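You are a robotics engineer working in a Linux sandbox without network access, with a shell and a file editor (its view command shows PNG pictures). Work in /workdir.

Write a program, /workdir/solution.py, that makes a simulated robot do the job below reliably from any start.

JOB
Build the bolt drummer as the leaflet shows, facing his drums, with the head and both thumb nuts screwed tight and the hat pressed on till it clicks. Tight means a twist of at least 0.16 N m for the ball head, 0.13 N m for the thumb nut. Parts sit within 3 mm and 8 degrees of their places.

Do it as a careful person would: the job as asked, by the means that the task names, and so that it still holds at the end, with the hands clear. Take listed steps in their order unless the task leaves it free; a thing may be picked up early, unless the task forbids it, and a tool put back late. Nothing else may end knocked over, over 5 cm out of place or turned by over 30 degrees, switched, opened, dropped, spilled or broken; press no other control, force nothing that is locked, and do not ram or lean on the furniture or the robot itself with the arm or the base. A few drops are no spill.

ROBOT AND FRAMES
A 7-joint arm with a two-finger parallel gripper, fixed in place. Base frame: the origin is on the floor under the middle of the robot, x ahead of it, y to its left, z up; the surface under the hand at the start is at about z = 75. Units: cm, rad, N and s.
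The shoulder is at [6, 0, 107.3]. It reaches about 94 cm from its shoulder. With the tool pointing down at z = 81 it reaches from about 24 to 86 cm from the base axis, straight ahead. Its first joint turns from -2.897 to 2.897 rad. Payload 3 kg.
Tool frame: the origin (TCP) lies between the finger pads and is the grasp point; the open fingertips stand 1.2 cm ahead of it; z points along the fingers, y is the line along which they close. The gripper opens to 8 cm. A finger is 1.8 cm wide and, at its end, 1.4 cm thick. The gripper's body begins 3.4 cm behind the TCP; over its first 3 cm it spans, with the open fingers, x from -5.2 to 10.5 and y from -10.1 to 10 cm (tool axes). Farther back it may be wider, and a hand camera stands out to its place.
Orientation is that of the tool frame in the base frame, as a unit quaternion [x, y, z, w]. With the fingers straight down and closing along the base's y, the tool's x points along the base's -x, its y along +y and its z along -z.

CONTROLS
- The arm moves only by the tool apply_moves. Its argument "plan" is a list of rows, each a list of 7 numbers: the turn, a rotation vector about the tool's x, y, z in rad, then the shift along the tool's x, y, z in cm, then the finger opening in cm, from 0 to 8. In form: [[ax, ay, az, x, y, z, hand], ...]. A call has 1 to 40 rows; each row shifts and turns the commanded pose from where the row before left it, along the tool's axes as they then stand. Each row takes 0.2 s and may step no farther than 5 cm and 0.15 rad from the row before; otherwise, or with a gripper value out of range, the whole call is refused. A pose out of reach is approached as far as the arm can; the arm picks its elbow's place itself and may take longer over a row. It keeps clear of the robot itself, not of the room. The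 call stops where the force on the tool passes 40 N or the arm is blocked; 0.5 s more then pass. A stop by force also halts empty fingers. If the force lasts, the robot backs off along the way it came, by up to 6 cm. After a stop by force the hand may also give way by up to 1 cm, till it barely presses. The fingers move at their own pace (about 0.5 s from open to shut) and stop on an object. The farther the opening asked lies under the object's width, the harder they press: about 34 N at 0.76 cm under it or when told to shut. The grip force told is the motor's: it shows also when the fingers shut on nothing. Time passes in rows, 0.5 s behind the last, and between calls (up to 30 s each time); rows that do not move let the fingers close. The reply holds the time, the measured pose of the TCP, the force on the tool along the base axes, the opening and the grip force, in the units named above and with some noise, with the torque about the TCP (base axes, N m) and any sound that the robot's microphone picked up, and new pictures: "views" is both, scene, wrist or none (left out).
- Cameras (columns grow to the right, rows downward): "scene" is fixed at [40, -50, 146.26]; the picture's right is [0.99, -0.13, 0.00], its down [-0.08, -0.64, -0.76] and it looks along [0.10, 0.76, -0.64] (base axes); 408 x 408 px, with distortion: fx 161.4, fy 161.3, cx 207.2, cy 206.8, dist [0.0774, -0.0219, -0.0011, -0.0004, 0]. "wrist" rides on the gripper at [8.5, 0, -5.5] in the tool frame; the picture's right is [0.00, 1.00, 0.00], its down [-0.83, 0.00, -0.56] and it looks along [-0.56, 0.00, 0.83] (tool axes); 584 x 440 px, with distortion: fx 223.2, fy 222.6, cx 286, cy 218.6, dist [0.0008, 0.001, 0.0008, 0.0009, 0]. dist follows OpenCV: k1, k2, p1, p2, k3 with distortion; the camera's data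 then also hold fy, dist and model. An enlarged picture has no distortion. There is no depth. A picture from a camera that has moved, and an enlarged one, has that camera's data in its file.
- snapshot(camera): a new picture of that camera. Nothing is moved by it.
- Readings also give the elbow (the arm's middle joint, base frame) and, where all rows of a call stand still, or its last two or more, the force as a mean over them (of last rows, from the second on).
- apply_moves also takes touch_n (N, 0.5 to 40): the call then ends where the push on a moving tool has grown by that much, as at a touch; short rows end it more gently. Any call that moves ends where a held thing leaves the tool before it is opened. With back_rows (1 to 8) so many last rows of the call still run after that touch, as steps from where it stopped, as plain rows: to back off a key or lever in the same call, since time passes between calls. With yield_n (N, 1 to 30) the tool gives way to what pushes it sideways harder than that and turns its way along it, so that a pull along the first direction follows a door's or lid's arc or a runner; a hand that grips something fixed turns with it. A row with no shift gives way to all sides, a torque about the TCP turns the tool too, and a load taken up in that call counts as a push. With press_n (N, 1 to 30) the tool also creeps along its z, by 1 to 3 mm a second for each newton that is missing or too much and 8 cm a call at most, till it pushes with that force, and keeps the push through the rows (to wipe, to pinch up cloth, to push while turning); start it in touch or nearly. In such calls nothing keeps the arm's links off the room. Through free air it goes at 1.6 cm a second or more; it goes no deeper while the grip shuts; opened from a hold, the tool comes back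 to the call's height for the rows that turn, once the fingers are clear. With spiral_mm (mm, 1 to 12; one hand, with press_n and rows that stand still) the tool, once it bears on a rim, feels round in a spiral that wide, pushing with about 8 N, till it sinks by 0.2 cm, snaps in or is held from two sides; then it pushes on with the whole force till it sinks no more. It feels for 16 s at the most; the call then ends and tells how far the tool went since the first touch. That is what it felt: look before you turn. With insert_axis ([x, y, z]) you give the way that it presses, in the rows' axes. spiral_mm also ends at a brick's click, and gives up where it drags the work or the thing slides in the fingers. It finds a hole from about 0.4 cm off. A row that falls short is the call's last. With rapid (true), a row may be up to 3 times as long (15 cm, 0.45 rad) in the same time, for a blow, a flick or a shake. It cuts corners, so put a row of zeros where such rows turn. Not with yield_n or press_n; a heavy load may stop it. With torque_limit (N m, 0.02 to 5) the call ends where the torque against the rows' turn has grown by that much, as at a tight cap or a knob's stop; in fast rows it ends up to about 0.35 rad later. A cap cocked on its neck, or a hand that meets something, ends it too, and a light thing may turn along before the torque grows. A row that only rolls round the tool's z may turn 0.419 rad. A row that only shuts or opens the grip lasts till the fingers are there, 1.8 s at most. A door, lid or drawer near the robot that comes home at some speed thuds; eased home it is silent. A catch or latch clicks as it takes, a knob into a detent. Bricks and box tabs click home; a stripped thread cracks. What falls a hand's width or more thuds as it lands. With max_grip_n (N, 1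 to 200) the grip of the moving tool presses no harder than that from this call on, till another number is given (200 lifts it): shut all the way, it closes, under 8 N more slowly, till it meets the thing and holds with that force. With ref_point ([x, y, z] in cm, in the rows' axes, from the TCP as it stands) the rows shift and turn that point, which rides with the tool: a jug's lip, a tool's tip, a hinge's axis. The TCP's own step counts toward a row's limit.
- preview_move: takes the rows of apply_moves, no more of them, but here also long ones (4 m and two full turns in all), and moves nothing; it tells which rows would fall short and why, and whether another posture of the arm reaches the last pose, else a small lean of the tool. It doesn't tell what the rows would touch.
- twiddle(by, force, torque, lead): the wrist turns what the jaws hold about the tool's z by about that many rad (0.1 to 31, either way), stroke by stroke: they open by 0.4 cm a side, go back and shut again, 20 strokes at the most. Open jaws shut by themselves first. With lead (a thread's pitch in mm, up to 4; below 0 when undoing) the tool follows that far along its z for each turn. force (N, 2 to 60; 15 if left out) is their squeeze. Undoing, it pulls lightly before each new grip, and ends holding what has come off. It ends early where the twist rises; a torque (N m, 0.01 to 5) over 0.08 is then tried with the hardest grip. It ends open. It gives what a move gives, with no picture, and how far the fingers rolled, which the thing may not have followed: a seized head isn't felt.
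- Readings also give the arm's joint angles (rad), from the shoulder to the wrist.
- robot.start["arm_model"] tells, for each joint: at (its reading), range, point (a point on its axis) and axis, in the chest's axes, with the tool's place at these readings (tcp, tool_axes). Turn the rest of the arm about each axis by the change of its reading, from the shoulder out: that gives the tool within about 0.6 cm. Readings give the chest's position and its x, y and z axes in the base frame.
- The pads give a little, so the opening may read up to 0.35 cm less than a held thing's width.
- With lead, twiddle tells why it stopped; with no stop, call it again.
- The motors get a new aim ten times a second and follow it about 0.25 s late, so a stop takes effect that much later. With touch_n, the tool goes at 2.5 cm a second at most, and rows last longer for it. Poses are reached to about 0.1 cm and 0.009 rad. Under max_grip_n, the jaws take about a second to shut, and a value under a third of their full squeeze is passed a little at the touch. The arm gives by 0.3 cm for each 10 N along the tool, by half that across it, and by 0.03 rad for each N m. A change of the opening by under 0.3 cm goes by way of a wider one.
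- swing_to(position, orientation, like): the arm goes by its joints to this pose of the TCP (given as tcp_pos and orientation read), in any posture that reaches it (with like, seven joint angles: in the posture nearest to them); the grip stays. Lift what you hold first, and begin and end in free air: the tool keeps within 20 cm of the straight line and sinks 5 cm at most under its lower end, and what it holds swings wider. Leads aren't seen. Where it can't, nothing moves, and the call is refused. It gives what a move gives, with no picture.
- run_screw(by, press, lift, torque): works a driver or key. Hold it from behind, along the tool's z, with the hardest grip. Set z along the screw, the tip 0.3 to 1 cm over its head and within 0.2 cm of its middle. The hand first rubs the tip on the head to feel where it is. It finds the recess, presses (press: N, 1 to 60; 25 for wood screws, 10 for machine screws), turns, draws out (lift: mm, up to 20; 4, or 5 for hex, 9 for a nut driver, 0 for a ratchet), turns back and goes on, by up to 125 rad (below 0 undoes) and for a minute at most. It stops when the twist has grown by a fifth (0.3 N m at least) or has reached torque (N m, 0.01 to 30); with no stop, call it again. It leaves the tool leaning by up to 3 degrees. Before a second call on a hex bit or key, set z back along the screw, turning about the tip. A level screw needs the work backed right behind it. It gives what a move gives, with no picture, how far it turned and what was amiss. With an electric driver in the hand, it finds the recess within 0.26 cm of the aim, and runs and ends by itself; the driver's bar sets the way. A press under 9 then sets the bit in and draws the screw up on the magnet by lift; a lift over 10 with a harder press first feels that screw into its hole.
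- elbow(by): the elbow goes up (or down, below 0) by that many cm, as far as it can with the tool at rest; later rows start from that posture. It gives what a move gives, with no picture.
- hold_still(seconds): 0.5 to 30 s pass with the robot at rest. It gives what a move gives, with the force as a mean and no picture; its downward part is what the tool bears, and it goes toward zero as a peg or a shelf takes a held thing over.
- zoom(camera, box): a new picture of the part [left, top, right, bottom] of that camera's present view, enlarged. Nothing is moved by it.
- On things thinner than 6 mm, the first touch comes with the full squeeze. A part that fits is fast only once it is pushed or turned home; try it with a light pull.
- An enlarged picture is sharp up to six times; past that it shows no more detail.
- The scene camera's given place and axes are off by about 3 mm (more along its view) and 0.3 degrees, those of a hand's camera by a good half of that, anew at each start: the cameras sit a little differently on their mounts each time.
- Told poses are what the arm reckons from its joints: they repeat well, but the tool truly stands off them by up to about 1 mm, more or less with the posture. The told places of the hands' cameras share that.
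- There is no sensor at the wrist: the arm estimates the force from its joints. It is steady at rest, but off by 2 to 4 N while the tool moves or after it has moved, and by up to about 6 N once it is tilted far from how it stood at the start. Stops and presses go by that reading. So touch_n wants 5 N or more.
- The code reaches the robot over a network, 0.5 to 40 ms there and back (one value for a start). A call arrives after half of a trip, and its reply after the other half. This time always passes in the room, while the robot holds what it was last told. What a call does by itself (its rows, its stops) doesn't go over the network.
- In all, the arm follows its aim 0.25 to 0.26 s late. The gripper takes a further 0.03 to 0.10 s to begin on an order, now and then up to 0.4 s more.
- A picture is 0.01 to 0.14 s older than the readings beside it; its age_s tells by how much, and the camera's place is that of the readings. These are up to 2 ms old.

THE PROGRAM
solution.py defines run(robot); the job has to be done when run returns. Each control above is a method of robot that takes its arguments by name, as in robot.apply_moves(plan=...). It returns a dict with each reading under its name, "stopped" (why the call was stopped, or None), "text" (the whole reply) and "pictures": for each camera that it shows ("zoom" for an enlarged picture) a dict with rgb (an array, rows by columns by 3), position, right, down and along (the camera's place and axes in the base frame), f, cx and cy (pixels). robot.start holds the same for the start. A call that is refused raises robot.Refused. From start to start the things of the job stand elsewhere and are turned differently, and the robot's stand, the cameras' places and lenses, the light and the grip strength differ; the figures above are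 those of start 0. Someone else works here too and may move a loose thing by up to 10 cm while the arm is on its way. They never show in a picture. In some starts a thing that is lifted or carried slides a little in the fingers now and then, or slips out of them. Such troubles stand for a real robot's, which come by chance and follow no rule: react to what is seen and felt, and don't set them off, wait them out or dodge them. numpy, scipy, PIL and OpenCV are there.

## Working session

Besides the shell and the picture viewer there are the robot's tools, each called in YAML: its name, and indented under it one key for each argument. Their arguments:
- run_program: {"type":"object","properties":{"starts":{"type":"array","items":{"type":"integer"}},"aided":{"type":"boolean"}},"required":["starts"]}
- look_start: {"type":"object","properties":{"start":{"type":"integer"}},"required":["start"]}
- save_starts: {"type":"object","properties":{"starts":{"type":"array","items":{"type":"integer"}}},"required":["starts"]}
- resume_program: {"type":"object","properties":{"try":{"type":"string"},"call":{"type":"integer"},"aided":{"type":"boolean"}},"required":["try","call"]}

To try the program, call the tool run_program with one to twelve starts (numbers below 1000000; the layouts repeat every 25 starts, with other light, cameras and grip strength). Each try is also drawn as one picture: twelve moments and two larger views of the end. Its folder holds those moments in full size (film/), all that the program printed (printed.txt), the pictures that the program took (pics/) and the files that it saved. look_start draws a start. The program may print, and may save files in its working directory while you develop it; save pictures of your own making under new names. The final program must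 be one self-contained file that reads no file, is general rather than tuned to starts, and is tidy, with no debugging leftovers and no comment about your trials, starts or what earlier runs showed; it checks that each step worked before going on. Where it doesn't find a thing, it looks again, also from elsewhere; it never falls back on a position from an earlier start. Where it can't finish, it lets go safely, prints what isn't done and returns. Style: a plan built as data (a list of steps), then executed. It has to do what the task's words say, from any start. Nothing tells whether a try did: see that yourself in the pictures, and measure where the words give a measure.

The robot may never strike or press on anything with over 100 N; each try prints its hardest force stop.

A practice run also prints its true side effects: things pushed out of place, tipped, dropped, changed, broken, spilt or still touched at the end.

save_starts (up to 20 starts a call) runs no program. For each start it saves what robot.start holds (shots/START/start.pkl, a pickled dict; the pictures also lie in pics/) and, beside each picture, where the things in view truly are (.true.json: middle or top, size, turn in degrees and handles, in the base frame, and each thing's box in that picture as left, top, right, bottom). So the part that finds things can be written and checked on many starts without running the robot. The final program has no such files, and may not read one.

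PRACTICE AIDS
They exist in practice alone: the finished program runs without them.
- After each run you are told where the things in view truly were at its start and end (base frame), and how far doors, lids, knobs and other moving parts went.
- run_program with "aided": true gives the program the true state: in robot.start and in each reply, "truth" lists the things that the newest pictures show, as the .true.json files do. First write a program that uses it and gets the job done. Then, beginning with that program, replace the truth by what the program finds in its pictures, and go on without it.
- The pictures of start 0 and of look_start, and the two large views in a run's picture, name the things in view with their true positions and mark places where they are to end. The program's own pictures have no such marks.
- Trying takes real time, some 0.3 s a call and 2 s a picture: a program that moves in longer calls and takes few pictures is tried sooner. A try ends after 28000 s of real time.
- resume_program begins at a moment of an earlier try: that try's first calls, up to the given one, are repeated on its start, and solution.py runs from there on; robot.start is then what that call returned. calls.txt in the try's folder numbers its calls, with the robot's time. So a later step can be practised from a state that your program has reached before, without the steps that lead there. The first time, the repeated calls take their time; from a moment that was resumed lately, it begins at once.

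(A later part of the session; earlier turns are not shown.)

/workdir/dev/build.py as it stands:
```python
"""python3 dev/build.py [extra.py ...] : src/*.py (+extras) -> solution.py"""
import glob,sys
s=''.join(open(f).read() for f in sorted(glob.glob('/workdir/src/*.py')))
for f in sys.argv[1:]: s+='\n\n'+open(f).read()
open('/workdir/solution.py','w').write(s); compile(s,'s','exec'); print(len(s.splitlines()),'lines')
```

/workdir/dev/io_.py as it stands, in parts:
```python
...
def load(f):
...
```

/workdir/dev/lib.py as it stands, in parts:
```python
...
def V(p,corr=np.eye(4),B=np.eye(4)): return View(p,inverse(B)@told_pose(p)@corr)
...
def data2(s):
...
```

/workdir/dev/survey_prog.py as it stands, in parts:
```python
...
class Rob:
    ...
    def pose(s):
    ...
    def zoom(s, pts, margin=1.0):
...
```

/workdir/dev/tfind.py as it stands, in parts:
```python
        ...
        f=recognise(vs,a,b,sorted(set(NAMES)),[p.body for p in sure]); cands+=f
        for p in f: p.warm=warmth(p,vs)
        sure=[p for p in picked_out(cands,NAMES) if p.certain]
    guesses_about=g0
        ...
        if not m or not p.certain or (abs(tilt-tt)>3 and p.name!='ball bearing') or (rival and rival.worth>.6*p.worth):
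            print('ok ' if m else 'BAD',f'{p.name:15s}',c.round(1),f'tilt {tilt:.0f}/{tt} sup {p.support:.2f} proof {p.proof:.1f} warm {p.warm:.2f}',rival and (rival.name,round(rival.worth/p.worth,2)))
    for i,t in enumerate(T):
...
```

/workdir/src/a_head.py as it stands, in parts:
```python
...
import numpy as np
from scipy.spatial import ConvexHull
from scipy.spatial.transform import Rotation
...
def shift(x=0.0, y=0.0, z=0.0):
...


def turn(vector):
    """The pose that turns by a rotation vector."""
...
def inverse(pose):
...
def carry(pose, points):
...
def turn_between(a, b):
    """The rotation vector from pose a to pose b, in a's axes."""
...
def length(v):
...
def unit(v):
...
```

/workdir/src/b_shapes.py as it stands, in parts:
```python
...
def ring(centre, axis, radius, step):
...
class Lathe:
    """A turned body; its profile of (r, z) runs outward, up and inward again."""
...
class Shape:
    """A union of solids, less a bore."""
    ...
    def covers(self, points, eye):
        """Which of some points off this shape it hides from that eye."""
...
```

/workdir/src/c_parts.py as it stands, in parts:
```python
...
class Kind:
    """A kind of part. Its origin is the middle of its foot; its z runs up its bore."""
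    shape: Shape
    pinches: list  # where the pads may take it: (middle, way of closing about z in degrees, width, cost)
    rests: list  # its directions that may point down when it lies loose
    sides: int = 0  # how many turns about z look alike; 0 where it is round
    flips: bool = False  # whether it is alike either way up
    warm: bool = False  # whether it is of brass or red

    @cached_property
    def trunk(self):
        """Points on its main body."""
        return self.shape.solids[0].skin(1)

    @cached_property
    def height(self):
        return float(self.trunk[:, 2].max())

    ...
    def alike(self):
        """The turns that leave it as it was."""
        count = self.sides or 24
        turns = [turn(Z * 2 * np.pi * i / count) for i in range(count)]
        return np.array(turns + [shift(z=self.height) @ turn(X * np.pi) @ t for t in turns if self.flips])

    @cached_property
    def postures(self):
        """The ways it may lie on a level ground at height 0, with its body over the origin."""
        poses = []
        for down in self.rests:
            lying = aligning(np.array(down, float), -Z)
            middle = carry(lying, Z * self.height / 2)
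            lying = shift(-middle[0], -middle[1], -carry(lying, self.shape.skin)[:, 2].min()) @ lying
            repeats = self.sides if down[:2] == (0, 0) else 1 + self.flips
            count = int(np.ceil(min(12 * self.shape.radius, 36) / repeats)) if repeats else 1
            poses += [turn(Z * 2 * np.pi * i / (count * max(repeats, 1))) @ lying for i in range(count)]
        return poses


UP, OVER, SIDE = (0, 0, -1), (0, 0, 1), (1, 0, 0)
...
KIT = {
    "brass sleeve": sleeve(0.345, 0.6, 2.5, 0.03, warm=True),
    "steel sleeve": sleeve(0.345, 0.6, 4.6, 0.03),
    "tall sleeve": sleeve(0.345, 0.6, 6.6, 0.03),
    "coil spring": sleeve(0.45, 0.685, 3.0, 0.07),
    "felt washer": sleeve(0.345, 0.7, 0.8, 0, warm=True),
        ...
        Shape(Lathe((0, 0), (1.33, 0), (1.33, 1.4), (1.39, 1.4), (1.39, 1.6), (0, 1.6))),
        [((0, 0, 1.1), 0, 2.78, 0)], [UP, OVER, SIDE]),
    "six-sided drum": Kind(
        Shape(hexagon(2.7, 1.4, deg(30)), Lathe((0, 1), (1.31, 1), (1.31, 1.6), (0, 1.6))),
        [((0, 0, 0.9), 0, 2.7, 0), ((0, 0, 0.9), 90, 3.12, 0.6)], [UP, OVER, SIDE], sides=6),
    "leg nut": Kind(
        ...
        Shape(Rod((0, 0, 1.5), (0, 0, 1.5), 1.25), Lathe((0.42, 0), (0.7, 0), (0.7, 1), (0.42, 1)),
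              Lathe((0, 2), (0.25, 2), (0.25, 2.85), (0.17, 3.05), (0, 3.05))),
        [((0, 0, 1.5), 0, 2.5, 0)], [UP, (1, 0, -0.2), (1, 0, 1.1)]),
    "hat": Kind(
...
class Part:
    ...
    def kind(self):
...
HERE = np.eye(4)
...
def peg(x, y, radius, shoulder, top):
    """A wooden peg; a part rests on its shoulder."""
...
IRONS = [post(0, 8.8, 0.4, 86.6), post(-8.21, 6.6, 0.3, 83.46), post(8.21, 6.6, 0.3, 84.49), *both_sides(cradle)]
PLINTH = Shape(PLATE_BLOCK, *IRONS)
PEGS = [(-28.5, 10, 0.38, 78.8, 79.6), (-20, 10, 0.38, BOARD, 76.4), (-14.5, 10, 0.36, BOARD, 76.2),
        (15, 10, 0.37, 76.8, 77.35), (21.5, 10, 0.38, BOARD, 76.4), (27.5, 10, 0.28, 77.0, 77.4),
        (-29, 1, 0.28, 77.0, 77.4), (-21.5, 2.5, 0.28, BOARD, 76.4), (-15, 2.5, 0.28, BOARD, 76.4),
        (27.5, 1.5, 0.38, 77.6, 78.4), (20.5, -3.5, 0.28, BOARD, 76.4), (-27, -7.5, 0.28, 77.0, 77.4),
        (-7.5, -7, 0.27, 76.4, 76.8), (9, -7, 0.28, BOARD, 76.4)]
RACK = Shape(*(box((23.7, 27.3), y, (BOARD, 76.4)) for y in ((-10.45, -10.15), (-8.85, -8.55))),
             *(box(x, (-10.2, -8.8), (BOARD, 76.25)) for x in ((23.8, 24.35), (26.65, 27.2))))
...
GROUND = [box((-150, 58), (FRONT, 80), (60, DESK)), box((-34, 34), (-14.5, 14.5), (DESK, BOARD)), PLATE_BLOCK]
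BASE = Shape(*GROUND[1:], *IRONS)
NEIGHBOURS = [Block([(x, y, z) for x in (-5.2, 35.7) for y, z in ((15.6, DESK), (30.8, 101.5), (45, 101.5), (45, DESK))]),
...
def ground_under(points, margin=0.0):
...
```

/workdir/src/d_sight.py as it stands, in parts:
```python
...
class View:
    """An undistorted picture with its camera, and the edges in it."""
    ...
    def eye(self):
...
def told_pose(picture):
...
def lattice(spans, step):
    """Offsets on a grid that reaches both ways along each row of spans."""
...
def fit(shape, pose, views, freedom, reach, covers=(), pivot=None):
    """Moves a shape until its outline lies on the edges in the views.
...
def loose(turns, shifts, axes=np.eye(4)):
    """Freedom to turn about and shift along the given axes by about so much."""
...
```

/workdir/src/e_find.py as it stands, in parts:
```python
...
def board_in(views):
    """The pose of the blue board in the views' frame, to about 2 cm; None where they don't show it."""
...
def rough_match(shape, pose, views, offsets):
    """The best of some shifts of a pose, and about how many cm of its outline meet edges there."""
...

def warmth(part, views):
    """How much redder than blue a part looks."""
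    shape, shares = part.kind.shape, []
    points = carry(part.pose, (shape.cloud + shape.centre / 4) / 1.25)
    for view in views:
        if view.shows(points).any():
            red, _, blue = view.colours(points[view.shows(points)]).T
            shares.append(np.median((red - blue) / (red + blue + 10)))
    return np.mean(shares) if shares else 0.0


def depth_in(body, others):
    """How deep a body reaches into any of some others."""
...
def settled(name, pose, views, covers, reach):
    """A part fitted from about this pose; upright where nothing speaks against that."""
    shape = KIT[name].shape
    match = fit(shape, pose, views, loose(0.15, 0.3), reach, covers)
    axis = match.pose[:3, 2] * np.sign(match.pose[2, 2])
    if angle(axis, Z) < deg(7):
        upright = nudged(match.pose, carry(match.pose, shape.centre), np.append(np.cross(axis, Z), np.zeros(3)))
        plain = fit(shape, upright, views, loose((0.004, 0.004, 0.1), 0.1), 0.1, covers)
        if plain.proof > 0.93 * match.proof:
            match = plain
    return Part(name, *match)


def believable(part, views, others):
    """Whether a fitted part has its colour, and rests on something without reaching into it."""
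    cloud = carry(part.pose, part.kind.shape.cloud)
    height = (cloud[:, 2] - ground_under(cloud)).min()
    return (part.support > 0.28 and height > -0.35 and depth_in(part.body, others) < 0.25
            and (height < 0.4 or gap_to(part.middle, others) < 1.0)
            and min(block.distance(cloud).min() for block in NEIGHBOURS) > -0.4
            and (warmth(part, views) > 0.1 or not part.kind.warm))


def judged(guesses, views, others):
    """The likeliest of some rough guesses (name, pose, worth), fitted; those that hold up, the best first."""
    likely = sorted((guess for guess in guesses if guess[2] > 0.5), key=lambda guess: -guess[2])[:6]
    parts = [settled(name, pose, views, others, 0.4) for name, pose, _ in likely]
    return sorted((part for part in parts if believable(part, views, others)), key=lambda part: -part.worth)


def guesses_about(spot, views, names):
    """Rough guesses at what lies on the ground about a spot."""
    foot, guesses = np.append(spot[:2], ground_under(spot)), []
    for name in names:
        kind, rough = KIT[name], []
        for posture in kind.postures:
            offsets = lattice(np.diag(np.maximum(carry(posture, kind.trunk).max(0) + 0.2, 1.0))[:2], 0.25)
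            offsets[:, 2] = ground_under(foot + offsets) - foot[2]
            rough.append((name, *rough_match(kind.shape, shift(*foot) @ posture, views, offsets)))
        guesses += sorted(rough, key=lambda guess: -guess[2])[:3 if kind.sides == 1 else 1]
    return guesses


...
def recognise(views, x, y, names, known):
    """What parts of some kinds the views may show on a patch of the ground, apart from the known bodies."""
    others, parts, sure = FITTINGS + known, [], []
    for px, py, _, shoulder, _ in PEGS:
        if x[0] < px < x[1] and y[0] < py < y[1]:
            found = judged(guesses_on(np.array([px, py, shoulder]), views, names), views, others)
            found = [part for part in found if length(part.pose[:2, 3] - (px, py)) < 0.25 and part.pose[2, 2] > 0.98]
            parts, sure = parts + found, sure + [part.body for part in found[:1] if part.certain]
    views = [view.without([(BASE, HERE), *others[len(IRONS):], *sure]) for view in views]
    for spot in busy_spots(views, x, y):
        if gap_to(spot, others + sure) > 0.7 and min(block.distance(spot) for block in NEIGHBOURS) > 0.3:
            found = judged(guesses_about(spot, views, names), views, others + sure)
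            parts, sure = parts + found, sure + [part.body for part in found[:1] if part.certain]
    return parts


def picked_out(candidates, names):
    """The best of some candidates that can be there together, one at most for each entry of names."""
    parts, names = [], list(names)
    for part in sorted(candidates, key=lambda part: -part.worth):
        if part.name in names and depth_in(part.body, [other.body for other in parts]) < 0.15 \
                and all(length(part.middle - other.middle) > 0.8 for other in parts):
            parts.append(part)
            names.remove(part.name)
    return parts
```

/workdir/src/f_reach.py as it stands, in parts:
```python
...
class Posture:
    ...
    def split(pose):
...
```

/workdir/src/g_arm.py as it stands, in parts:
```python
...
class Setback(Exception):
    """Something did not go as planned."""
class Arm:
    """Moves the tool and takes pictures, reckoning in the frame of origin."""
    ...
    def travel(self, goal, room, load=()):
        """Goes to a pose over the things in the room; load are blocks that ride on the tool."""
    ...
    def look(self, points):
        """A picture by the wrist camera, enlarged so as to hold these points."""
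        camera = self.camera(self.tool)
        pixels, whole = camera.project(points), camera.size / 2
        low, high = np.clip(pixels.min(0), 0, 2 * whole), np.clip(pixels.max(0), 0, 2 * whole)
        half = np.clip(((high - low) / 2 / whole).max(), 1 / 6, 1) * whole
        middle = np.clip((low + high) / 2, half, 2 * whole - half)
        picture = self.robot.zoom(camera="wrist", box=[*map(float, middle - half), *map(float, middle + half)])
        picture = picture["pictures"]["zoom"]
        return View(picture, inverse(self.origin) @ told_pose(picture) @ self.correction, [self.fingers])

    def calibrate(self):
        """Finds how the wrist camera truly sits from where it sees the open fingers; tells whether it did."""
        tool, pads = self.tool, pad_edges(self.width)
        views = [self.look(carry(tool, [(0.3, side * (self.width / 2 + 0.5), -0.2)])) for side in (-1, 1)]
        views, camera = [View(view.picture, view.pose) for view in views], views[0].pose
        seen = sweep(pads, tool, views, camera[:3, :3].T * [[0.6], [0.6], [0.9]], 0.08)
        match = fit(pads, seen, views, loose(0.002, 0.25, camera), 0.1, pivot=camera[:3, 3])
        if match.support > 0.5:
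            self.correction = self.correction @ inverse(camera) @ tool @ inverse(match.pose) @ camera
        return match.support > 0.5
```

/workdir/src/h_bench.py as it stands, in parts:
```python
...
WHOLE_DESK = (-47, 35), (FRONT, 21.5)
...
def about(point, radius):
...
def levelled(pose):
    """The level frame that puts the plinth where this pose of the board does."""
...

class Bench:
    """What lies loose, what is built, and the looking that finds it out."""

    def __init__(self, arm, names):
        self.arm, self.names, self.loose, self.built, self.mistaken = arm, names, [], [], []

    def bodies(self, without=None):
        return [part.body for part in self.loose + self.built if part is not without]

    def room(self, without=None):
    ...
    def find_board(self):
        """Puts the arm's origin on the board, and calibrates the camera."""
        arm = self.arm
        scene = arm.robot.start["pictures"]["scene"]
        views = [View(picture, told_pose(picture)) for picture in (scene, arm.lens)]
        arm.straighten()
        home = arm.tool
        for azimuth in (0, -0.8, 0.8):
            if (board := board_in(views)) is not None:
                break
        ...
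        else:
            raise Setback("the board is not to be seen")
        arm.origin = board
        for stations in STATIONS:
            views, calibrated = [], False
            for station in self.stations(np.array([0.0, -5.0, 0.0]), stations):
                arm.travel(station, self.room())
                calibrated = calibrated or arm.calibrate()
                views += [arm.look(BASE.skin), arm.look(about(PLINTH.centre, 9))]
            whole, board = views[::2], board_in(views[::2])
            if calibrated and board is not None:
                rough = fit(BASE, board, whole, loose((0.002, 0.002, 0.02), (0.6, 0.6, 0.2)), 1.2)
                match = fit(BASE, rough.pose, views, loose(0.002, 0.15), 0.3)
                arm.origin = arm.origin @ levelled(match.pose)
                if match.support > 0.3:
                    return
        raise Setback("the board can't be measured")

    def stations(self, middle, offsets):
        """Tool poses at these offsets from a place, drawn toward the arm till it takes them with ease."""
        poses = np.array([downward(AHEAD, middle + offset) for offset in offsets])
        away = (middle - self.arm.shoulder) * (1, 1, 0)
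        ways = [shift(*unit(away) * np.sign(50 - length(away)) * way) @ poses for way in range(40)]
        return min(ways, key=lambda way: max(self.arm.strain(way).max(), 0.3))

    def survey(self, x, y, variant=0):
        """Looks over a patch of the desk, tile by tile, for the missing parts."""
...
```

View /workdir/dev/v.png

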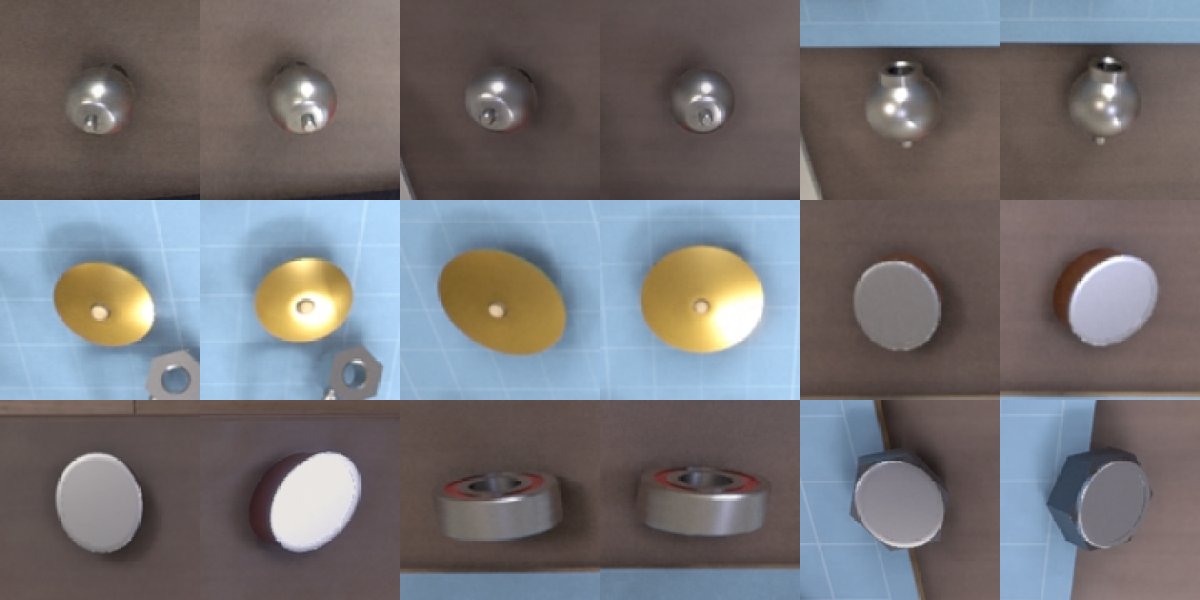

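```bash
cd /workdir && export OMP_NUM_THREADS=1 OPENBLAS_NUM_THREADS=1 && python3 - <<'EOF'
def sub(p,*pairs):
    s=open(p).read()
    for a,b in zip(pairs[::2],pairs[1::2]):
        assert a in s,a
        s=s.replace(a,b)
    open(p,'w').write(s)
open('/workdir/dev/ed.py','w').write('''def sub(p,*pairs):
    p='/workdir/'+p; s=open(p).read()
    for a,b in zip(pairs[::2],pairs[1::2]):
        assert s.count(a)==1,(s.count(a),a)
        s=s.replace(a,b)
    open(p,'w').write(s)
''')
exec(open('/workdir/dev/ed.py').read())
sub('src/c_parts.py','''              Lathe((0, 2), (0.25, 2), (0.25, 2.85), (0.17, 3.05), (0, 3.05))),
''','''              Lathe((0, 2), (0.72, 2), (0.72, 2.52), (0.25, 2.52), (0.25, 2.85), (0.17, 3.05), (0, 3.05)),
              bore=Lathe((0.26, 2.52), (1, 2.52), (1, 3), (0.26, 3))),
''','''        """The ways it may lie on a level ground at height 0, with its body over the origin."""
        poses = []''','''        """For each rest, the ways it may lie so on a level ground at height 0, its body over the origin."""
        poses = []''','''            poses += [turn(Z * 2 * np.pi * i / (count * max(repeats, 1))) @ lying for i in range(count)]
''','''            poses.append([turn(Z * 2 * np.pi * i / (count * max(repeats, 1))) @ lying for i in range(count)])
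''','''    warm: bool = False  # whether it is of brass or red
''','''    warm: bool = False  # whether it is of brass or red
    pale_top: bool = False  # whether only the colour tells its top from its copper foot
''','''        [((0, 0, 1.1), 0, 2.78, 0)], [UP, OVER, SIDE]),''','''        [((0, 0, 1.1), 0, 2.78, 0)], [UP, SIDE, OVER], pale_top=True),''',
"[UP, OVER, SIDE], sides=6","[UP, SIDE, OVER], sides=6",
'''        return np.array(turns + [shift(z=self.height) @ turn(X * np.pi) @ t for t in turns if self.flips])
''','''        return np.array(turns + [self.flip @ t for t in turns if self.flips])

    @cached_property
    def flip(self):
        return shift(z=self.height) @ turn(X * np.pi)
''',
"BASE = Shape(*GROUND[1:], *IRONS)","BASE = Shape(*GROUND[1:], *IRONS, *(peg(*p).solids[0] for p in PEGS))")
sub('src/e_find.py','''def warmth(part, views):
    """How much redder than blue a part looks."""
    shape, shares = part.kind.shape, []
    points = carry(part.pose, (shape.cloud + shape.centre / 4) / 1.25)
    for view in views:''','''def warmth(points, views):
    """How much redder than blue some points look."""
    shares = []
    for view in views:''',
'''            match = plain
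    return Part(name, *match)
''','''            match = plain
    return Part(name, right_way_up(KIT[name], match.pose, views), match.support, match.proof)


def right_way_up(kind, pose, views):
    """The pose, or the flipped one where the colour of the end that shows asks for that."""
    if not kind.pale_top:
        return pose
    facing = np.array([unit(carry(inverse(pose), view.eye))[2] for view in views])
    best = np.abs(facing).argmax()
    end = carry(pose, ring(Z * kind.height * (facing[best] > 0), Z, 0.8, 0.3)[0])
    return pose @ kind.flip if (warmth(end, [views[best]]) < 0.17) != (facing[best] > 0) else pose
''',
"depth_in(part.body, others) < 0.25","depth_in(part.body, others) < 0.3",
"(warmth(part, views) > 0.1 or not part.kind.warm))","(not part.kind.warm or warmth((cloud + part.middle / 4) / 1.25, views) > 0.1))",
"key=lambda guess: -guess[2])[:6]","key=lambda guess: -guess[2])[:7]",
'''        kind, rough = KIT[name], []
        for posture in kind.postures:
            offsets = lattice(np.diag(np.maximum(carry(posture, kind.trunk).max(0) + 0.2, 1.0))[:2], 0.25)
            offsets[:, 2] = ground_under(foot + offsets) - foot[2]
            rough.append((name, *rough_match(kind.shape, shift(*foot) @ posture, views, offsets)))
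        guesses += sorted(rough, key=lambda guess: -guess[2])[:3 if kind.sides == 1 else 1]
''','''        kind, bests = KIT[name], []
        for postures in kind.postures:
            rough = []
            for posture in postures:
                offsets = lattice(np.diag(np.maximum(carry(posture, kind.trunk).max(0) + 0.2, 1.0))[:2], 0.25)
                offsets[:, 2] = ground_under(foot + offsets) - foot[2]
                rough.append((name, *rough_match(kind.shape, shift(*foot) @ posture, views, offsets)))
            bests.append(max(rough, key=lambda guess: guess[2]))
        guesses += sorted(bests, key=lambda guess: -guess[2])[:(len(bests) + 1) // 2 + (name == "ball head")]
''',
"[(BASE, HERE), *others[len(IRONS):], *sure]","[(BASE, HERE), (RACK, HERE), *known, *sure]")
s=open('/workdir/src/e_find.py').read()
s=s[:s.index('def picked_out')]+'''def picked_out(candidates, names):
    """The best choice of some candidates that can be there together, one at most for each entry of names."""
    rivalries = []
    for part in sorted(candidates, key=lambda part: -part.worth):
        for rivals in rivalries:
            if length(part.middle - rivals[0].middle) < 1.0 or depth_in(part.body, [rivals[0].body]) > 0.25:
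                rivals.append(part)
                break
        else:
            rivalries.append([part])
    table = [[next((part for part in rivals if part.name == name), None) for name in names] for rivals in rivalries]
    worths = np.reshape([[np.sqrt(max(part.worth, 0)) if part else 0 for part in row] for row in table], (-1, len(names)))
    return [table[i][j] for i, j in zip(*linear_sum_assignment(worths ** 1.5, maximize=True)) if table[i][j]]
'''
s=s.replace("np.sqrt(max(part.worth, 0)) if part","max(part.worth, 0) if part").replace("worths ** 1.5, maximize","worths, maximize")
open('/workdir/src/e_find.py','w').write(s)
sub('src/a_head.py',"from scipy.spatial import ConvexHull","from scipy.optimize import linear_sum_assignment\nfrom scipy.spatial import ConvexHull")
sub('src/h_bench.py','''                rough = fit(BASE, board, whole, loose((0.002, 0.002, 0.02), (0.6, 0.6, 0.2)), 1.2)
                match = fit(BASE, rough.pose, views, loose(0.002, 0.15), 0.3)
''','''                rough = fit(BASE, board, whole, loose((0.002, 0.002, 0.03), (0.6, 0.6, 0.2)), 1.2)
                match = fit(BASE, rough.pose, views, loose((0.002, 0.002, 0.02), 0.2), 0.4)
''')
sub('dev/tfind.py',"        for p in f: p.warm=warmth(p,vs)\n",""," warm {p.warm:.2f}","")
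EOF
cat > dev/tb2.py <<'EOF'
exec(open('/workdir/dev/lib.py').read())
import time
for s in (0,2,4,7,13,16,18):
    d=data2(s); run=f'027_start{s}'; fs=sorted(glob.glob(f'/workdir/runs/{run}/pics/*zoom*.png'))[2:6]
    views=[V(load(f),d['corr'],d['origin']) for f in fs]; whole=views[::2]; t=time.time()
    board=board_in(whole); rough = fit(BASE, board, whole, loose((0.002, 0.002, 0.03), (0.6, 0.6, 0.2)), 1.2)
    match = fit(BASE, rough.pose, views, loose((0.002, 0.002, 0.02), 0.2), 0.4)
    o=[]
    for P in (np.eye(4),board,rough.pose,match.pose):
        L=d['origin']@levelled(P); o.append((round(np.degrees(np.arctan2(L[1,0],L[0,0])),2),L[:3,3].round(2).tolist()))
    print(s,*o,round(match.support,2),round(time.time()-t,1))
EOF
python3 dev/tb2.py | sed 's/np.float64//g'
```

```text
0 ((-44.99), [34.99, 39.28, 0.07]) ((-44.99), [34.99, 39.28, 0.07]) ((-44.99), [35.0, 39.23, 0.06]) ((-45.0), [34.99, 39.28, 0.07]) 0.62 6.6
2 ((-44.49), [49.08, 53.48, 0.17]) ((-44.49), [49.08, 53.48, 0.17]) ((-44.63), [49.09, 53.42, 0.17]) ((-44.45), [49.09, 53.48, 0.17]) 0.44 7.0
4 ((-45.02), [42.02, 39.16, 0.04]) ((-45.02), [42.02, 39.16, 0.04]) ((-45.02), [42.03, 39.12, 0.04]) ((-45.02), [42.02, 39.15, 0.04]) 0.64 4.6
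7 ((-45.12), [49.11, 46.3, 0.13]) ((-45.12), [49.11, 46.3, 0.13]) ((-45.1), [49.12, 46.25, 0.14]) ((-45.13), [49.11, 46.3, 0.13]) 0.56 4.4
13 ((-44.93), [42.09, 39.25, 0.15]) ((-44.93), [42.09, 39.25, 0.15]) ((-44.91), [42.13, 39.2, 0.14]) ((-44.92), [42.09, 39.25, 0.15]) 0.62 4.6
16 ((-45.03), [34.96, 53.3, 0.0]) ((-45.03), [34.96, 53.3, 0.0]) ((-45.01), [34.96, 53.26, 0.02]) ((-45.03), [34.96, 53.3, 0.01]) 0.6 4.7
18 ((-89.94), [67.39, 13.0, 0.06]) ((-89.94), [67.39, 13.0, 0.06]) ((-89.93), [67.36, 12.96, 0.09]) ((-89.93), [67.39, 13.0, 0.07]) 0.56 5.4
```

```bash
cd /workdir && export OMP_NUM_THREADS=1 OPENBLAS_NUM_THREADS=1 && python3 - <<'EOF'
exec(open('/workdir/dev/ed.py').read())
s=open('src/h_bench.py').read()
a=s.index("        arm.origin = board\n"); b=s.index("    def stations(")
s=s[:a]+'''        arm.origin = board
        if not any(self.measure_board(np.array([0, -5, rise])) for rise in (0, -3, 3)):
            raise Setback("the board can't be measured")

    def measure_board(self, middle):
        """Looks at the board from four places to settle its pose and the camera's; tells whether that held up."""
        arm, whole, close = self.arm, [], []
        for station in self.stations(middle, [(-12, -7, 101), (12, -7, 101), (12, 7, 98), (-12, 7, 98)]):
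            arm.travel(station, self.room())
            whole += [arm.look(BASE.cloud)] if len(whole) < 2 else []
            close.append(arm.look(about(PLINTH.centre, 9)))
        if (board := board_in(whole)) is None:
            return False
        board = fit(BASE, board, whole, loose((0.002, 0.002, 0.03), (0.6, 0.6, 0.2)), 1.2).pose
        places = [carry(fit(PLINTH, board, [view], loose(0.004, 0.3), 0.5).pose, PLINTH.centre) for view in close]
        arm.correction = arm.correction @ camera_turn(close, places)
        if not arm.calibrate():
            return False
        views = [arm.view(view.picture) for view in whole + close]
        match = fit(BASE, board, views, loose((0.002, 0.002, 0.02), 0.4), 0.8)
        arm.origin = arm.origin @ levelled(match.pose)
        return match.support > 0.3

'''+s[b:]
s=s.replace('''class Bench:''','''def camera_turn(views, places):
    """How the camera is turned on its mount, from the places where views from several sides put one point."""
    slopes = np.array([view.pose[:3, :3] @ np.cross(np.eye(3), carry(inverse(view.pose), place)).T
                       for view, place in zip(views, places)])
    slopes, errors = (slopes - slopes.mean(0)).reshape(-1, 3), (np.mean(places, 0) - places).ravel()
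    return turn(np.linalg.solve(slopes.T @ slopes + 100 * np.eye(3), slopes.T @ errors))


class Bench:''')
open('src/h_bench.py','w').write(s)
sub('src/g_arm.py','''        picture = self.robot.zoom(camera="wrist", box=[*map(float, middle - half), *map(float, middle + half)])
        picture = picture["pictures"]["zoom"]
        return View(picture, inverse(self.origin) @ told_pose(picture) @ self.correction, [self.fingers])
''','''        reply = self.robot.zoom(camera="wrist", box=[*map(float, middle - half), *map(float, middle + half)])
        return self.view(reply["pictures"]["zoom"], [self.fingers])

    def view(self, picture, covers=()):
        return View(picture, inverse(self.origin) @ told_pose(picture) @ self.correction, covers)
''',"[View(view.picture, view.pose) for view in views]","[self.view(view.picture) for view in views]",
"loose(0.002, 0.25, camera)","loose(0.001, 0.25, camera)")
EOF
cat > dev/x_log.py <<'EOF'
import pickle,time
np.set_printoptions(precision=2,suppress=True,linewidth=170,legacy='1.25')
_LOG=open('log.txt','w',buffering=1); _N=[0]
def note(*a): print('   #',*a,file=_LOG)
class Logged:
    def __init__(s,robot): s.r=robot; s.things=[]
    def __getattr__(s,k):
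        f=getattr(s.r,k)
        if k in('start','Refused'): return f
        def g(**a):
            r=f(**a); _N[0]+=1
            for t in r.get('truth') or []:
                if not any(t['name']==o['name'] and length(np.subtract(t['centre'],o['centre']))<.3 for o in s.things): s.things.append(t)
            if 'tcp_pos' in r and k not in('zoom','snapshot'):
                o=_ARM[0].origin if _ARM else np.eye(4)
                print(_N[0],k[:5],len(a.get('plan',[])),*[f'{x}={y}' for x,y in a.items() if x not in('plan','like','position','orientation')],'t',r['clock'],carry(inverse(o),r['tcp_pos']),'w',r['grip_width'],'q',np.round(r['joint angles'],1),'f',np.round(r['ft_force']),(r['stopped'] or '')[:90],*[l for l in r['text'].split('\n') if 'heard' in l],file=_LOG)
            else: print(_N[0],k,file=_LOG)
            return r
        return g
_ARM=[]; _init=Arm.__init__
def _new(self,robot): _init(self,robot); _ARM[:]=[self]
Arm.__init__=_new
EOF
cat > dev/x_survey.py <<'EOF'
def run(robot):
    robot=Logged(robot); arm=Arm(robot); bench=Bench(arm,['hat']); tiles=[]
    bench.find_board(); print(np.degrees(np.arctan2(arm.origin[1,0],arm.origin[0,0])).round(2),arm.origin[:3,3],np.degrees(turn_between(np.eye(4),arm.correction)),arm.correction[:3,3])
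    def rec(views,a,b,names,known):
        tiles.append((a,b,[(v.picture,v.pose,v.covers[0][1]) for v in views])); return []
    globals()['recognise']=rec
    bench.survey(*WHOLE_DESK)
    pickle.dump(dict(tiles=tiles,things=robot.things,origin=arm.origin,shoulder=arm.shoulder,corr=arm.correction),open('survey.pkl','wb'))
EOF
python3 dev/build.py dev/x_log.py dev/x_survey.py
```

```text
1334 lines
```

run_program:
  starts: [2,5]
  aided: true

```text
start 2: the program ran to its end; ended at 78 s after 63 calls; force stops 0; side effects: none; picture: runs/028_start2/film.png
truly, at the start (base frame, cm): long nut middle [40.4, 71.6, 77.1], turned -91.0 degrees; wide washer middle [66.8, 49.9, 76.9], turned -45.0 degrees; leg nut middle [32.1, 79.3, 76.5], turned 117.0 degrees; coil spring middle [74.3, 45.3, 77.1], turned 106.0 degrees; arm nut middle [66.8, 38.2, 77.6], turned 130.0 degrees; steel sleeve middle [61.2, 36.4, 77.9], turned -45.0 degrees; small cymbal middle [29.3, 74.6, 76.9], turned -45.0 degrees; felt washer middle [38.9, 53.7, 76.8], turned -45.0 degrees; small cymbal middle [75.7, 41.0, 76.9], turned -45.0 degrees; tall sleeve middle [35.7, 70.4, 78.9], turned -45.0 degrees; large cymbal middle [24.7, 67.2, 76.9], turned -45.0 degrees; brass sleeve middle [59.1, 26.9, 76.8], turned -129.0 degrees; copper drum middle [35.7, 41.4, 75.8], turned -101.0 degrees; six-sided drum middle [27.6, 58.5, 76.4], turned 4.0 degrees; ball bearing middle [53.1, 24.9, 77.0], turned -44.0 degrees; ball head middle [54.0, 72.0, 76.2], turned 124.0 degrees
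truly, at the end (base frame, cm): long nut middle [40.4, 71.6, 77.1], turned -91.0 degrees; wide washer middle [66.8, 49.9, 76.9], turned -45.0 degrees; leg nut middle [32.1, 79.3, 76.5], turned 117.0 degrees; coil spring middle [74.3, 45.3, 77.1], turned 106.0 degrees; arm nut middle [66.8, 38.2, 77.6], turned 130.0 degrees; steel sleeve middle [61.2, 36.4, 77.9], turned -45.0 degrees; small cymbal middle [29.3, 74.6, 76.9], turned -45.0 degrees; small cymbal middle [75.7, 41.0, 76.9], turned -45.0 degrees; tall sleeve middle [35.7, 70.4, 78.9], turned -45.0 degrees; large cymbal middle [24.7, 67.2, 76.9], turned -45.0 degrees; brass sleeve middle [59.1, 26.9, 76.8], turned -129.0 degrees; copper drum middle [35.7, 41.4, 75.8], turned -101.0 degrees; six-sided drum middle [27.6, 58.5, 76.4], turned 4.0 degrees; ball head middle [54.0, 72.0, 76.2], turned 124.0 degrees; steel hat middle [54.1, 32.9, 76.2], turned 73.0 degrees; kitchen scale tare button middle [92.6, 25.4, 76.9], slid to -0.0 (shut 0.0, open 0.2)
truly, parts that move: kitchen scale tare button slides from 0 (shut) to 2 (open) mm: -0 at the start, -0 to -0 on the way, -0 at the end
-44.87 [49.1  53.38  0.15] [ 0.08 -0.34  0.32] [ 0.25  0.06 -0.24]

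start 5: the program ran to its end; ended at 82 s after 63 calls; force stops 0; side effects: none; picture: runs/028_start5/film.png
truly, at the start (base frame, cm): long nut middle [19.6, 64.9, 75.8], turned -4.0 degrees; wide washer middle [47.0, 57.5, 76.9], turned 0.0 degrees; leg nut middle [10.2, 56.7, 76.5], turned -152.0 degrees; coil spring middle [58.0, 53.5, 77.1], turned 76.0 degrees; arm nut middle [55.9, 31.6, 77.4], turned 98.0 degrees; steel sleeve middle [52.5, 44.0, 77.9], turned 0.0 degrees; small cymbal middle [3.0, 48.5, 76.9], turned 0.0 degrees; felt washer middle [24.5, 40.5, 76.8], turned 0.0 degrees; small cymbal middle [59.5, 57.5, 76.9], turned 0.0 degrees; tall sleeve middle [10.5, 50.0, 78.9], turned 0.0 degrees; large cymbal middle [5.0, 40.0, 76.9], turned 0.0 degrees; brass sleeve middle [12.8, 31.5, 75.6], turned 0.0 degrees; brass sleeve middle [19.8, 53.0, 76.8], turned -176.0 degrees; copper drum middle [18.5, 31.3, 75.8], turned 63.0 degrees; six-sided drum middle [16.2, 47.8, 76.4], turned -63.0 degrees; ball bearing middle [42.5, 33.7, 77.6], turned 167.0 degrees
truly, at the end (base frame, cm): long nut middle [19.6, 64.9, 75.8], turned -4.0 degrees; wide washer middle [47.0, 57.5, 76.9], turned 0.0 degrees; leg nut middle [10.2, 56.7, 76.5], turned -152.0 degrees; coil spring middle [58.0, 53.5, 77.1], turned 76.0 degrees; arm nut middle [55.9, 31.6, 77.4], turned 98.0 degrees; steel sleeve middle [52.5, 44.0, 77.9], turned 0.0 degrees; small cymbal middle [3.0, 48.5, 76.9], turned 0.0 degrees; small cymbal middle [59.5, 57.5, 76.9], turned 0.0 degrees; tall sleeve middle [10.5, 50.0, 78.9], turned 0.0 degrees; large cymbal middle [5.0, 40.0, 76.9], turned 0.0 degrees; brass sleeve middle [19.8, 53.0, 76.8], turned -176.0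 degrees; copper drum middle [18.5, 31.3, 75.8], turned 63.0 degrees; six-sided drum middle [16.2, 47.8, 76.4], turned -63.0 degrees; ball bearing middle [42.5, 33.7, 77.6], turned 167.0 degrees; ball head middle [5.0, 65.9, 76.5], turned -115.0 degrees; steel hat middle [44.5, 29.8, 75.6], turned 2.0 degrees
-0.18 [32.06 47.49  0.11] [ 0.   -0.05  0.23] [0.02 0.06 0.12]
```

```bash
cd /workdir && tail -3 runs/028_start5/log.txt
```

```text
61 zoom
62 apply 8 t 81.7 [ 29.01   4.82 101.55] w 7.99 q [ 0.2  1.   1.1  1.  -0.8  1.5 -0.5] f [-0. -1.  1.] 
63 zoom
```

```bash
cd /workdir && grep -v zoom runs/028_start5/log.txt | cut -c1-120 | head -22; export OMP_NUM_THREADS=1 OPENBLAS_NUM_THREADS=1; (timeout 560 python3 dev/tfind.py 3 0 2 4 > /tmp/a.txt 2>&1 &  timeout 560 python3 dev/tfind.py 5 7 13 16 18 > /tmp/b.txt 2>&1; wait); cat /tmp/a.txt /tmp/b.txt | grep -v "^BAD thumb nut .*sup 0.[4-9]" | grep -v "^ok  hat.*wide washer"
```

```text
1 snapshot
2 apply 2 t 1.0 [  9.1   50.   107.53] w 7.99 q [ 1.2 -0.1  0.3  2.2  0.   1.1  1.5] f [-0. -0. -0.] 
3 swing 0 t 3.7 [  8.93  47.91 105.95] w 7.99 q [ 1.4 -0.2  0.1  2.3  0.   1.  -0. ] f [-0.  0.  0.] 
4 apply 8 t 7.3 [-11.93 -11.95 101.11] w 7.99 q [ 1.3 -0.4 -0.1  2.7 -0.1  0.9 -0.3] f [1. 0. 1.] 
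7 apply 9 t 9.7 [ 12.05 -11.99 100.98] w 7.99 q [ 1.1  0.  -0.4  2.2 -0.   0.9 -0.8] f [ 0.  1. -0.] 
10 apply 7 t 11.6 [11.9   2.06 98.08] w 7.99 q [ 1.2  0.4 -0.3  1.9  0.1  1.  -0.8] f [1. 1. 2.] 
12 apply 9 t 14.0 [-11.88   2.07  97.93] w 7.99 q [ 1.4  0.  -0.1  2.3  0.   0.8 -0.3] f [ 0. -2.  1.] 
16 apply 14 t 29.4 [-49.01 -10.35 101.49] w 7.99 q [-0.1  0.4  2.2  2.5 -0.4  0.9  0.9] f [-1. -0.  1.] 
18 apply 9 t 31.7 [-28.86 -10.32 101.47] w 7.99 q [-0.5  0.8  2.2  2.6 -0.7  1.1  0.6] f [-1. -1.  1.] 
20 apply 5 t 33.3 [-24.3  -10.2  101.46] w 7.99 q [-0.6  0.8  2.2  2.6 -0.7  1.2  0.5] f [-1. -2.  1.] 
22 apply 9 t 35.7 [ -4.26 -10.3  101.53] w 7.99 q [-0.8  0.9  1.9  2.5 -0.9  1.2  0.1] f [-1.  1.  3.] 
24 apply 5 t 37.3 [ -5.79 -17.01 101.54] w 7.99 q [-1.   1.   2.1  2.6 -0.9  1.3  0.1] f [ 1. -0.  2.] 
26 apply 9 t 39.6 [ 14.28 -17.03 101.48] w 7.99 q [-0.9  1.   1.7  2.2 -1.   1.3 -0.2] f [ 1. -0.  1.] 
28 apply 4 t 41.0 [ 14.74 -17.01 101.47] w 7.99 q [-0.9  1.   1.7  2.2 -1.   1.3 -0.2] f [ 0. -1.  0.] 
30 apply 9 t 43.3 [ 34.68 -16.96 101.53] w 7.99 q [-0.5  1.1  1.4  1.5 -1.   1.5 -0.6] f [ 2. -1.  1.] 
32 apply 10 t 45.9 [ 14.75  -2.62 101.48] w 7.99 q [-0.3  1.   1.5  1.8 -1.   1.4 -0.1] f [-1. -2.  0.] 
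34 apply 9 t 48.3 [ 34.7   -2.56 101.41] w 7.99 q [ 0.   1.1  1.3  1.  -1.   1.5 -0.6] f [-1. -1.  3.] 
36 apply 14 t 51.6 [ -5.71  -2.68 101.53] w 7.99 q [-0.4  0.9  1.8  2.3 -0.9  1.3  0.2] f [1. 0. 1.] 
38 apply 8 t 53.8 [ 14.28  -2.62 101.45] w 7.99 q [-0.3  1.   1.5  1.9 -1.   1.4 -0.1] f [-1. -0.  0.] 
40 apply 14 t 57.2 [-26.27  -2.68 101.63] w 7.99 q [-0.2  0.8  1.9  2.4 -0.8  1.2  0.6] f [1. 0. 0.] 
42 apply 9 t 59.6 [ -6.15  -2.54 101.48] w 7.99 q [-0.4  0.9  1.8  2.3 -0.9  1.3  0.2] f [-0. -1.  1.] 
44 apply 14 t 63.0 [-46.85  -2.56 101.45] w 7.99 q [ 0.3  0.5  1.8  2.3 -0.6  1.1  0.9] f [ 1. -1. -1.] 
== start 3 time 51.4 spots 30 parts 20 truth 18
ok  six-sided drum  [ -6.  -15.2  76.2] tilt 16/18 sup 0.66 proof 23.2 ('copper drum', 0.74)
ok  felt washer     [-7.5 -7.  76.8] tilt 4/0 sup 0.70 proof 10.6 None
ok  ball head       [-12.5  19.1  76.5] tilt 3/0 sup 0.42 proof 7.9 None
== start 0 time 35.9 spots 19 parts 20 truth 17
BAD hat             [ -1.1 -11.2  76.2] tilt 0/0 sup 0.72 proof 31.2 ('wide washer', 0.58)
ok  felt washer     [-7.5 -7.  76.8] tilt 5/0 sup 0.83 proof 13.1 ('brass sleeve', 0.09)
ok  six-sided drum  [-34.4  -4.   76.1] tilt 13/21 sup 0.42 proof 13.5 None
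== start 2 time 39.8 spots 27 parts 19 truth 18
ok  six-sided drum  [-18.8 -11.6  76.4] tilt 0/0 sup 0.59 proof 21.1 ('copper drum', 0.67)
ok  felt washer     [-7.5 -6.9 76.8] tilt 4/0 sup 0.73 proof 11.2 None
MISS ball head [-9.7 16.6 76.1] 79
== start 4 time 50.3 spots 34 parts 20 truth 18
== start 5 time 39.8 spots 24 parts 20 truth 17
BAD hat             [ 12.6 -17.8  75.6] tilt 0/0 sup 0.37 proof 8.9 ('thumb nut', 0.36)
ok  brass sleeve    [-18.8 -16.1  75.7] tilt 90/90 sup 0.30 proof 2.4 None
== start 7 time 35.2 spots 20 parts 20 truth 16
BAD hat             [29.1 -9.2 76.2] tilt 0/0 sup 0.61 proof 24.6 ('wide washer', 0.54)
BAD ball head       [-14.3  13.7  77.1] tilt 0/0 sup 0.42 proof 8.6 None
== start 13 time 36.7 spots 21 parts 20 truth 16
ok  copper drum     [-15.1  -9.3  76.4] tilt 0/0 sup 0.71 proof 21.0 ('six-sided drum', 0.62)
ok  felt washer     [-7.5 -6.9 76.7] tilt 4/0 sup 0.75 proof 10.8 None
BAD hat             [ 15.  -16.5  75.6] tilt 0/0 sup 0.46 proof 14.9 ('wide washer', 0.46)
BAD ball head       [-15.7  18.2  76.5] tilt 0/0 sup 0.47 proof 10.6 ('coil spring', 0.23)
== start 16 time 55.9 spots 36 parts 20 truth 19
ok  wide washer     [15. 10. 77.] tilt 0/0 sup 0.71 proof 16.3 ('hat', 1.16)
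ok  copper drum     [-12.6 -15.   76.3] tilt 14/25 sup 0.60 proof 15.3 ('six-sided drum', 0.5)
ok  felt washer     [-7.5 -6.9 76.8] tilt 5/0 sup 0.77 proof 11.9 ('brass sleeve', 0.09)
== start 18 time 44.4 spots 31 parts 20 truth 17
BAD hat             [ 5.7 -8.2 76.2] tilt 0/0 sup 0.62 proof 25.8 ('wide washer', 0.64)
ok  wide washer     [15. 10. 77.] tilt 0/0 sup 0.71 proof 16.3 ('hat', 1.16)
ok  felt washer     [-7.5 -6.9 76.8] tilt 6/0 sup 0.75 proof 11.6 None
```

```bash
cd /workdir && python3 - <<'EOF'
exec(open('/workdir/dev/lib.py').read())
for s in range(25):
    d=survey(s); B=d['B']; Q=np.array([l[1] for l in d['log']]); k=np.abs(Q[:,2]).argmax()
    if np.abs(Q[:,2]).max()>.6 or abs(B[1,0])<.1: print(s,B[:2,3].round(),round(np.degrees(np.arctan2(B[1,0],B[0,0]))),'q1',Q[:,0].round(1),'q3',Q[:,2].round(1))
im=cv2.imread(sorted(glob.glob('/workdir/runs/028_start5/film/*.png'))[4]); print(im.shape); cv2.imwrite('/workdir/dev/v.png',cv2.resize(im,None,fx=640/im.shape[1],fy=640/im.shape[1]))
EOF
```

```text
0 [35. 39.] -45 q1 [1.6 1.4 1.2 1.  0.9 0.9 1.2 1.3 1.6 1.7] q3 [ 0.2  0.1 -0.1 -0.4 -0.7 -0.7 -0.5 -0.3 -0.2 -0.1]
1 [49. 25.] -45 q1 [1.2 1.  0.8 0.6 0.5 0.4 0.8 1.  1.1 1.4] q3 [ 0.3  0.1 -0.2 -0.5 -0.6 -0.5 -0.5 -0.3 -0.1 -0.1]
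5 [32. 48.] 0 q1 [2.5 2.2 2.1 2.7 2.9 2.9 2.9 2.9 2.9 2.5] q3 [-0.4 -0.6 -1.  -1.9 -1.6 -1.6 -1.6 -1.6 -1.6 -0.5]
6 [49. 46.] -45 q1 [1.1 0.7 0.4 0.2 0.  0.2 0.4 0.6 0.9 1.1] q3 [0.6 0.6 0.6 0.4 0.2 0.2 0.3 0.4 0.4 0.4]
10 [42. 32.] -45 q1 [1.  0.8 0.7 0.5 0.4 0.4 0.6 0.8 1.1 1.3] q3 [ 0.6  0.5  0.1 -0.1 -0.3 -0.3 -0.1  0.1  0.1  0.2]
11 [42. 46.] -45 q1 [1.2 0.7 0.4 0.3 0.1 0.2 0.4 0.6 1.  1.2] q3 [0.6 0.7 0.6 0.4 0.2 0.2 0.3 0.4 0.4 0.5]
12 [31. 50.] -45 q1 [1.4 1.  0.7 0.5 0.3 0.4 0.6 0.8 1.2 1.3] q3 [0.6 0.7 0.6 0.3 0.1 0.1 0.3 0.4 0.4 0.4]
13 [42. 39.] -45 q1 [1.1 0.7 0.5 0.3 0.2 0.3 0.5 0.7 0.9 1.2] q3 [ 0.7  0.7  0.4  0.2 -0.  -0.   0.1  0.3  0.4  0.4]
16 [35. 53.] -45 q1 [1.2 0.9 0.4 0.2 0.1 0.1 0.4 0.7 1.  1.2] q3 [0.7 0.8 0.8 0.6 0.4 0.4 0.5 0.6 0.6 0.6]
19 [58. -2.] -90 q1 [ 0.7  0.5  0.3  0.2 -0.  -0.1  0.3  0.5  0.7  0.8] q3 [ 0.1  0.  -0.2 -0.5 -0.7 -0.6 -0.6 -0.4 -0.3 -0.2]
21 [27. 52.] 0 q1 [2.5 2.2 2.1 2.  1.3 1.3 1.7 2.2 2.5 2.5] q3 [-0.4 -0.5 -0.8 -1.1 -0.9 -0.8 -0.9 -0.9 -0.8 -0.6]
(400, 640, 3)
```

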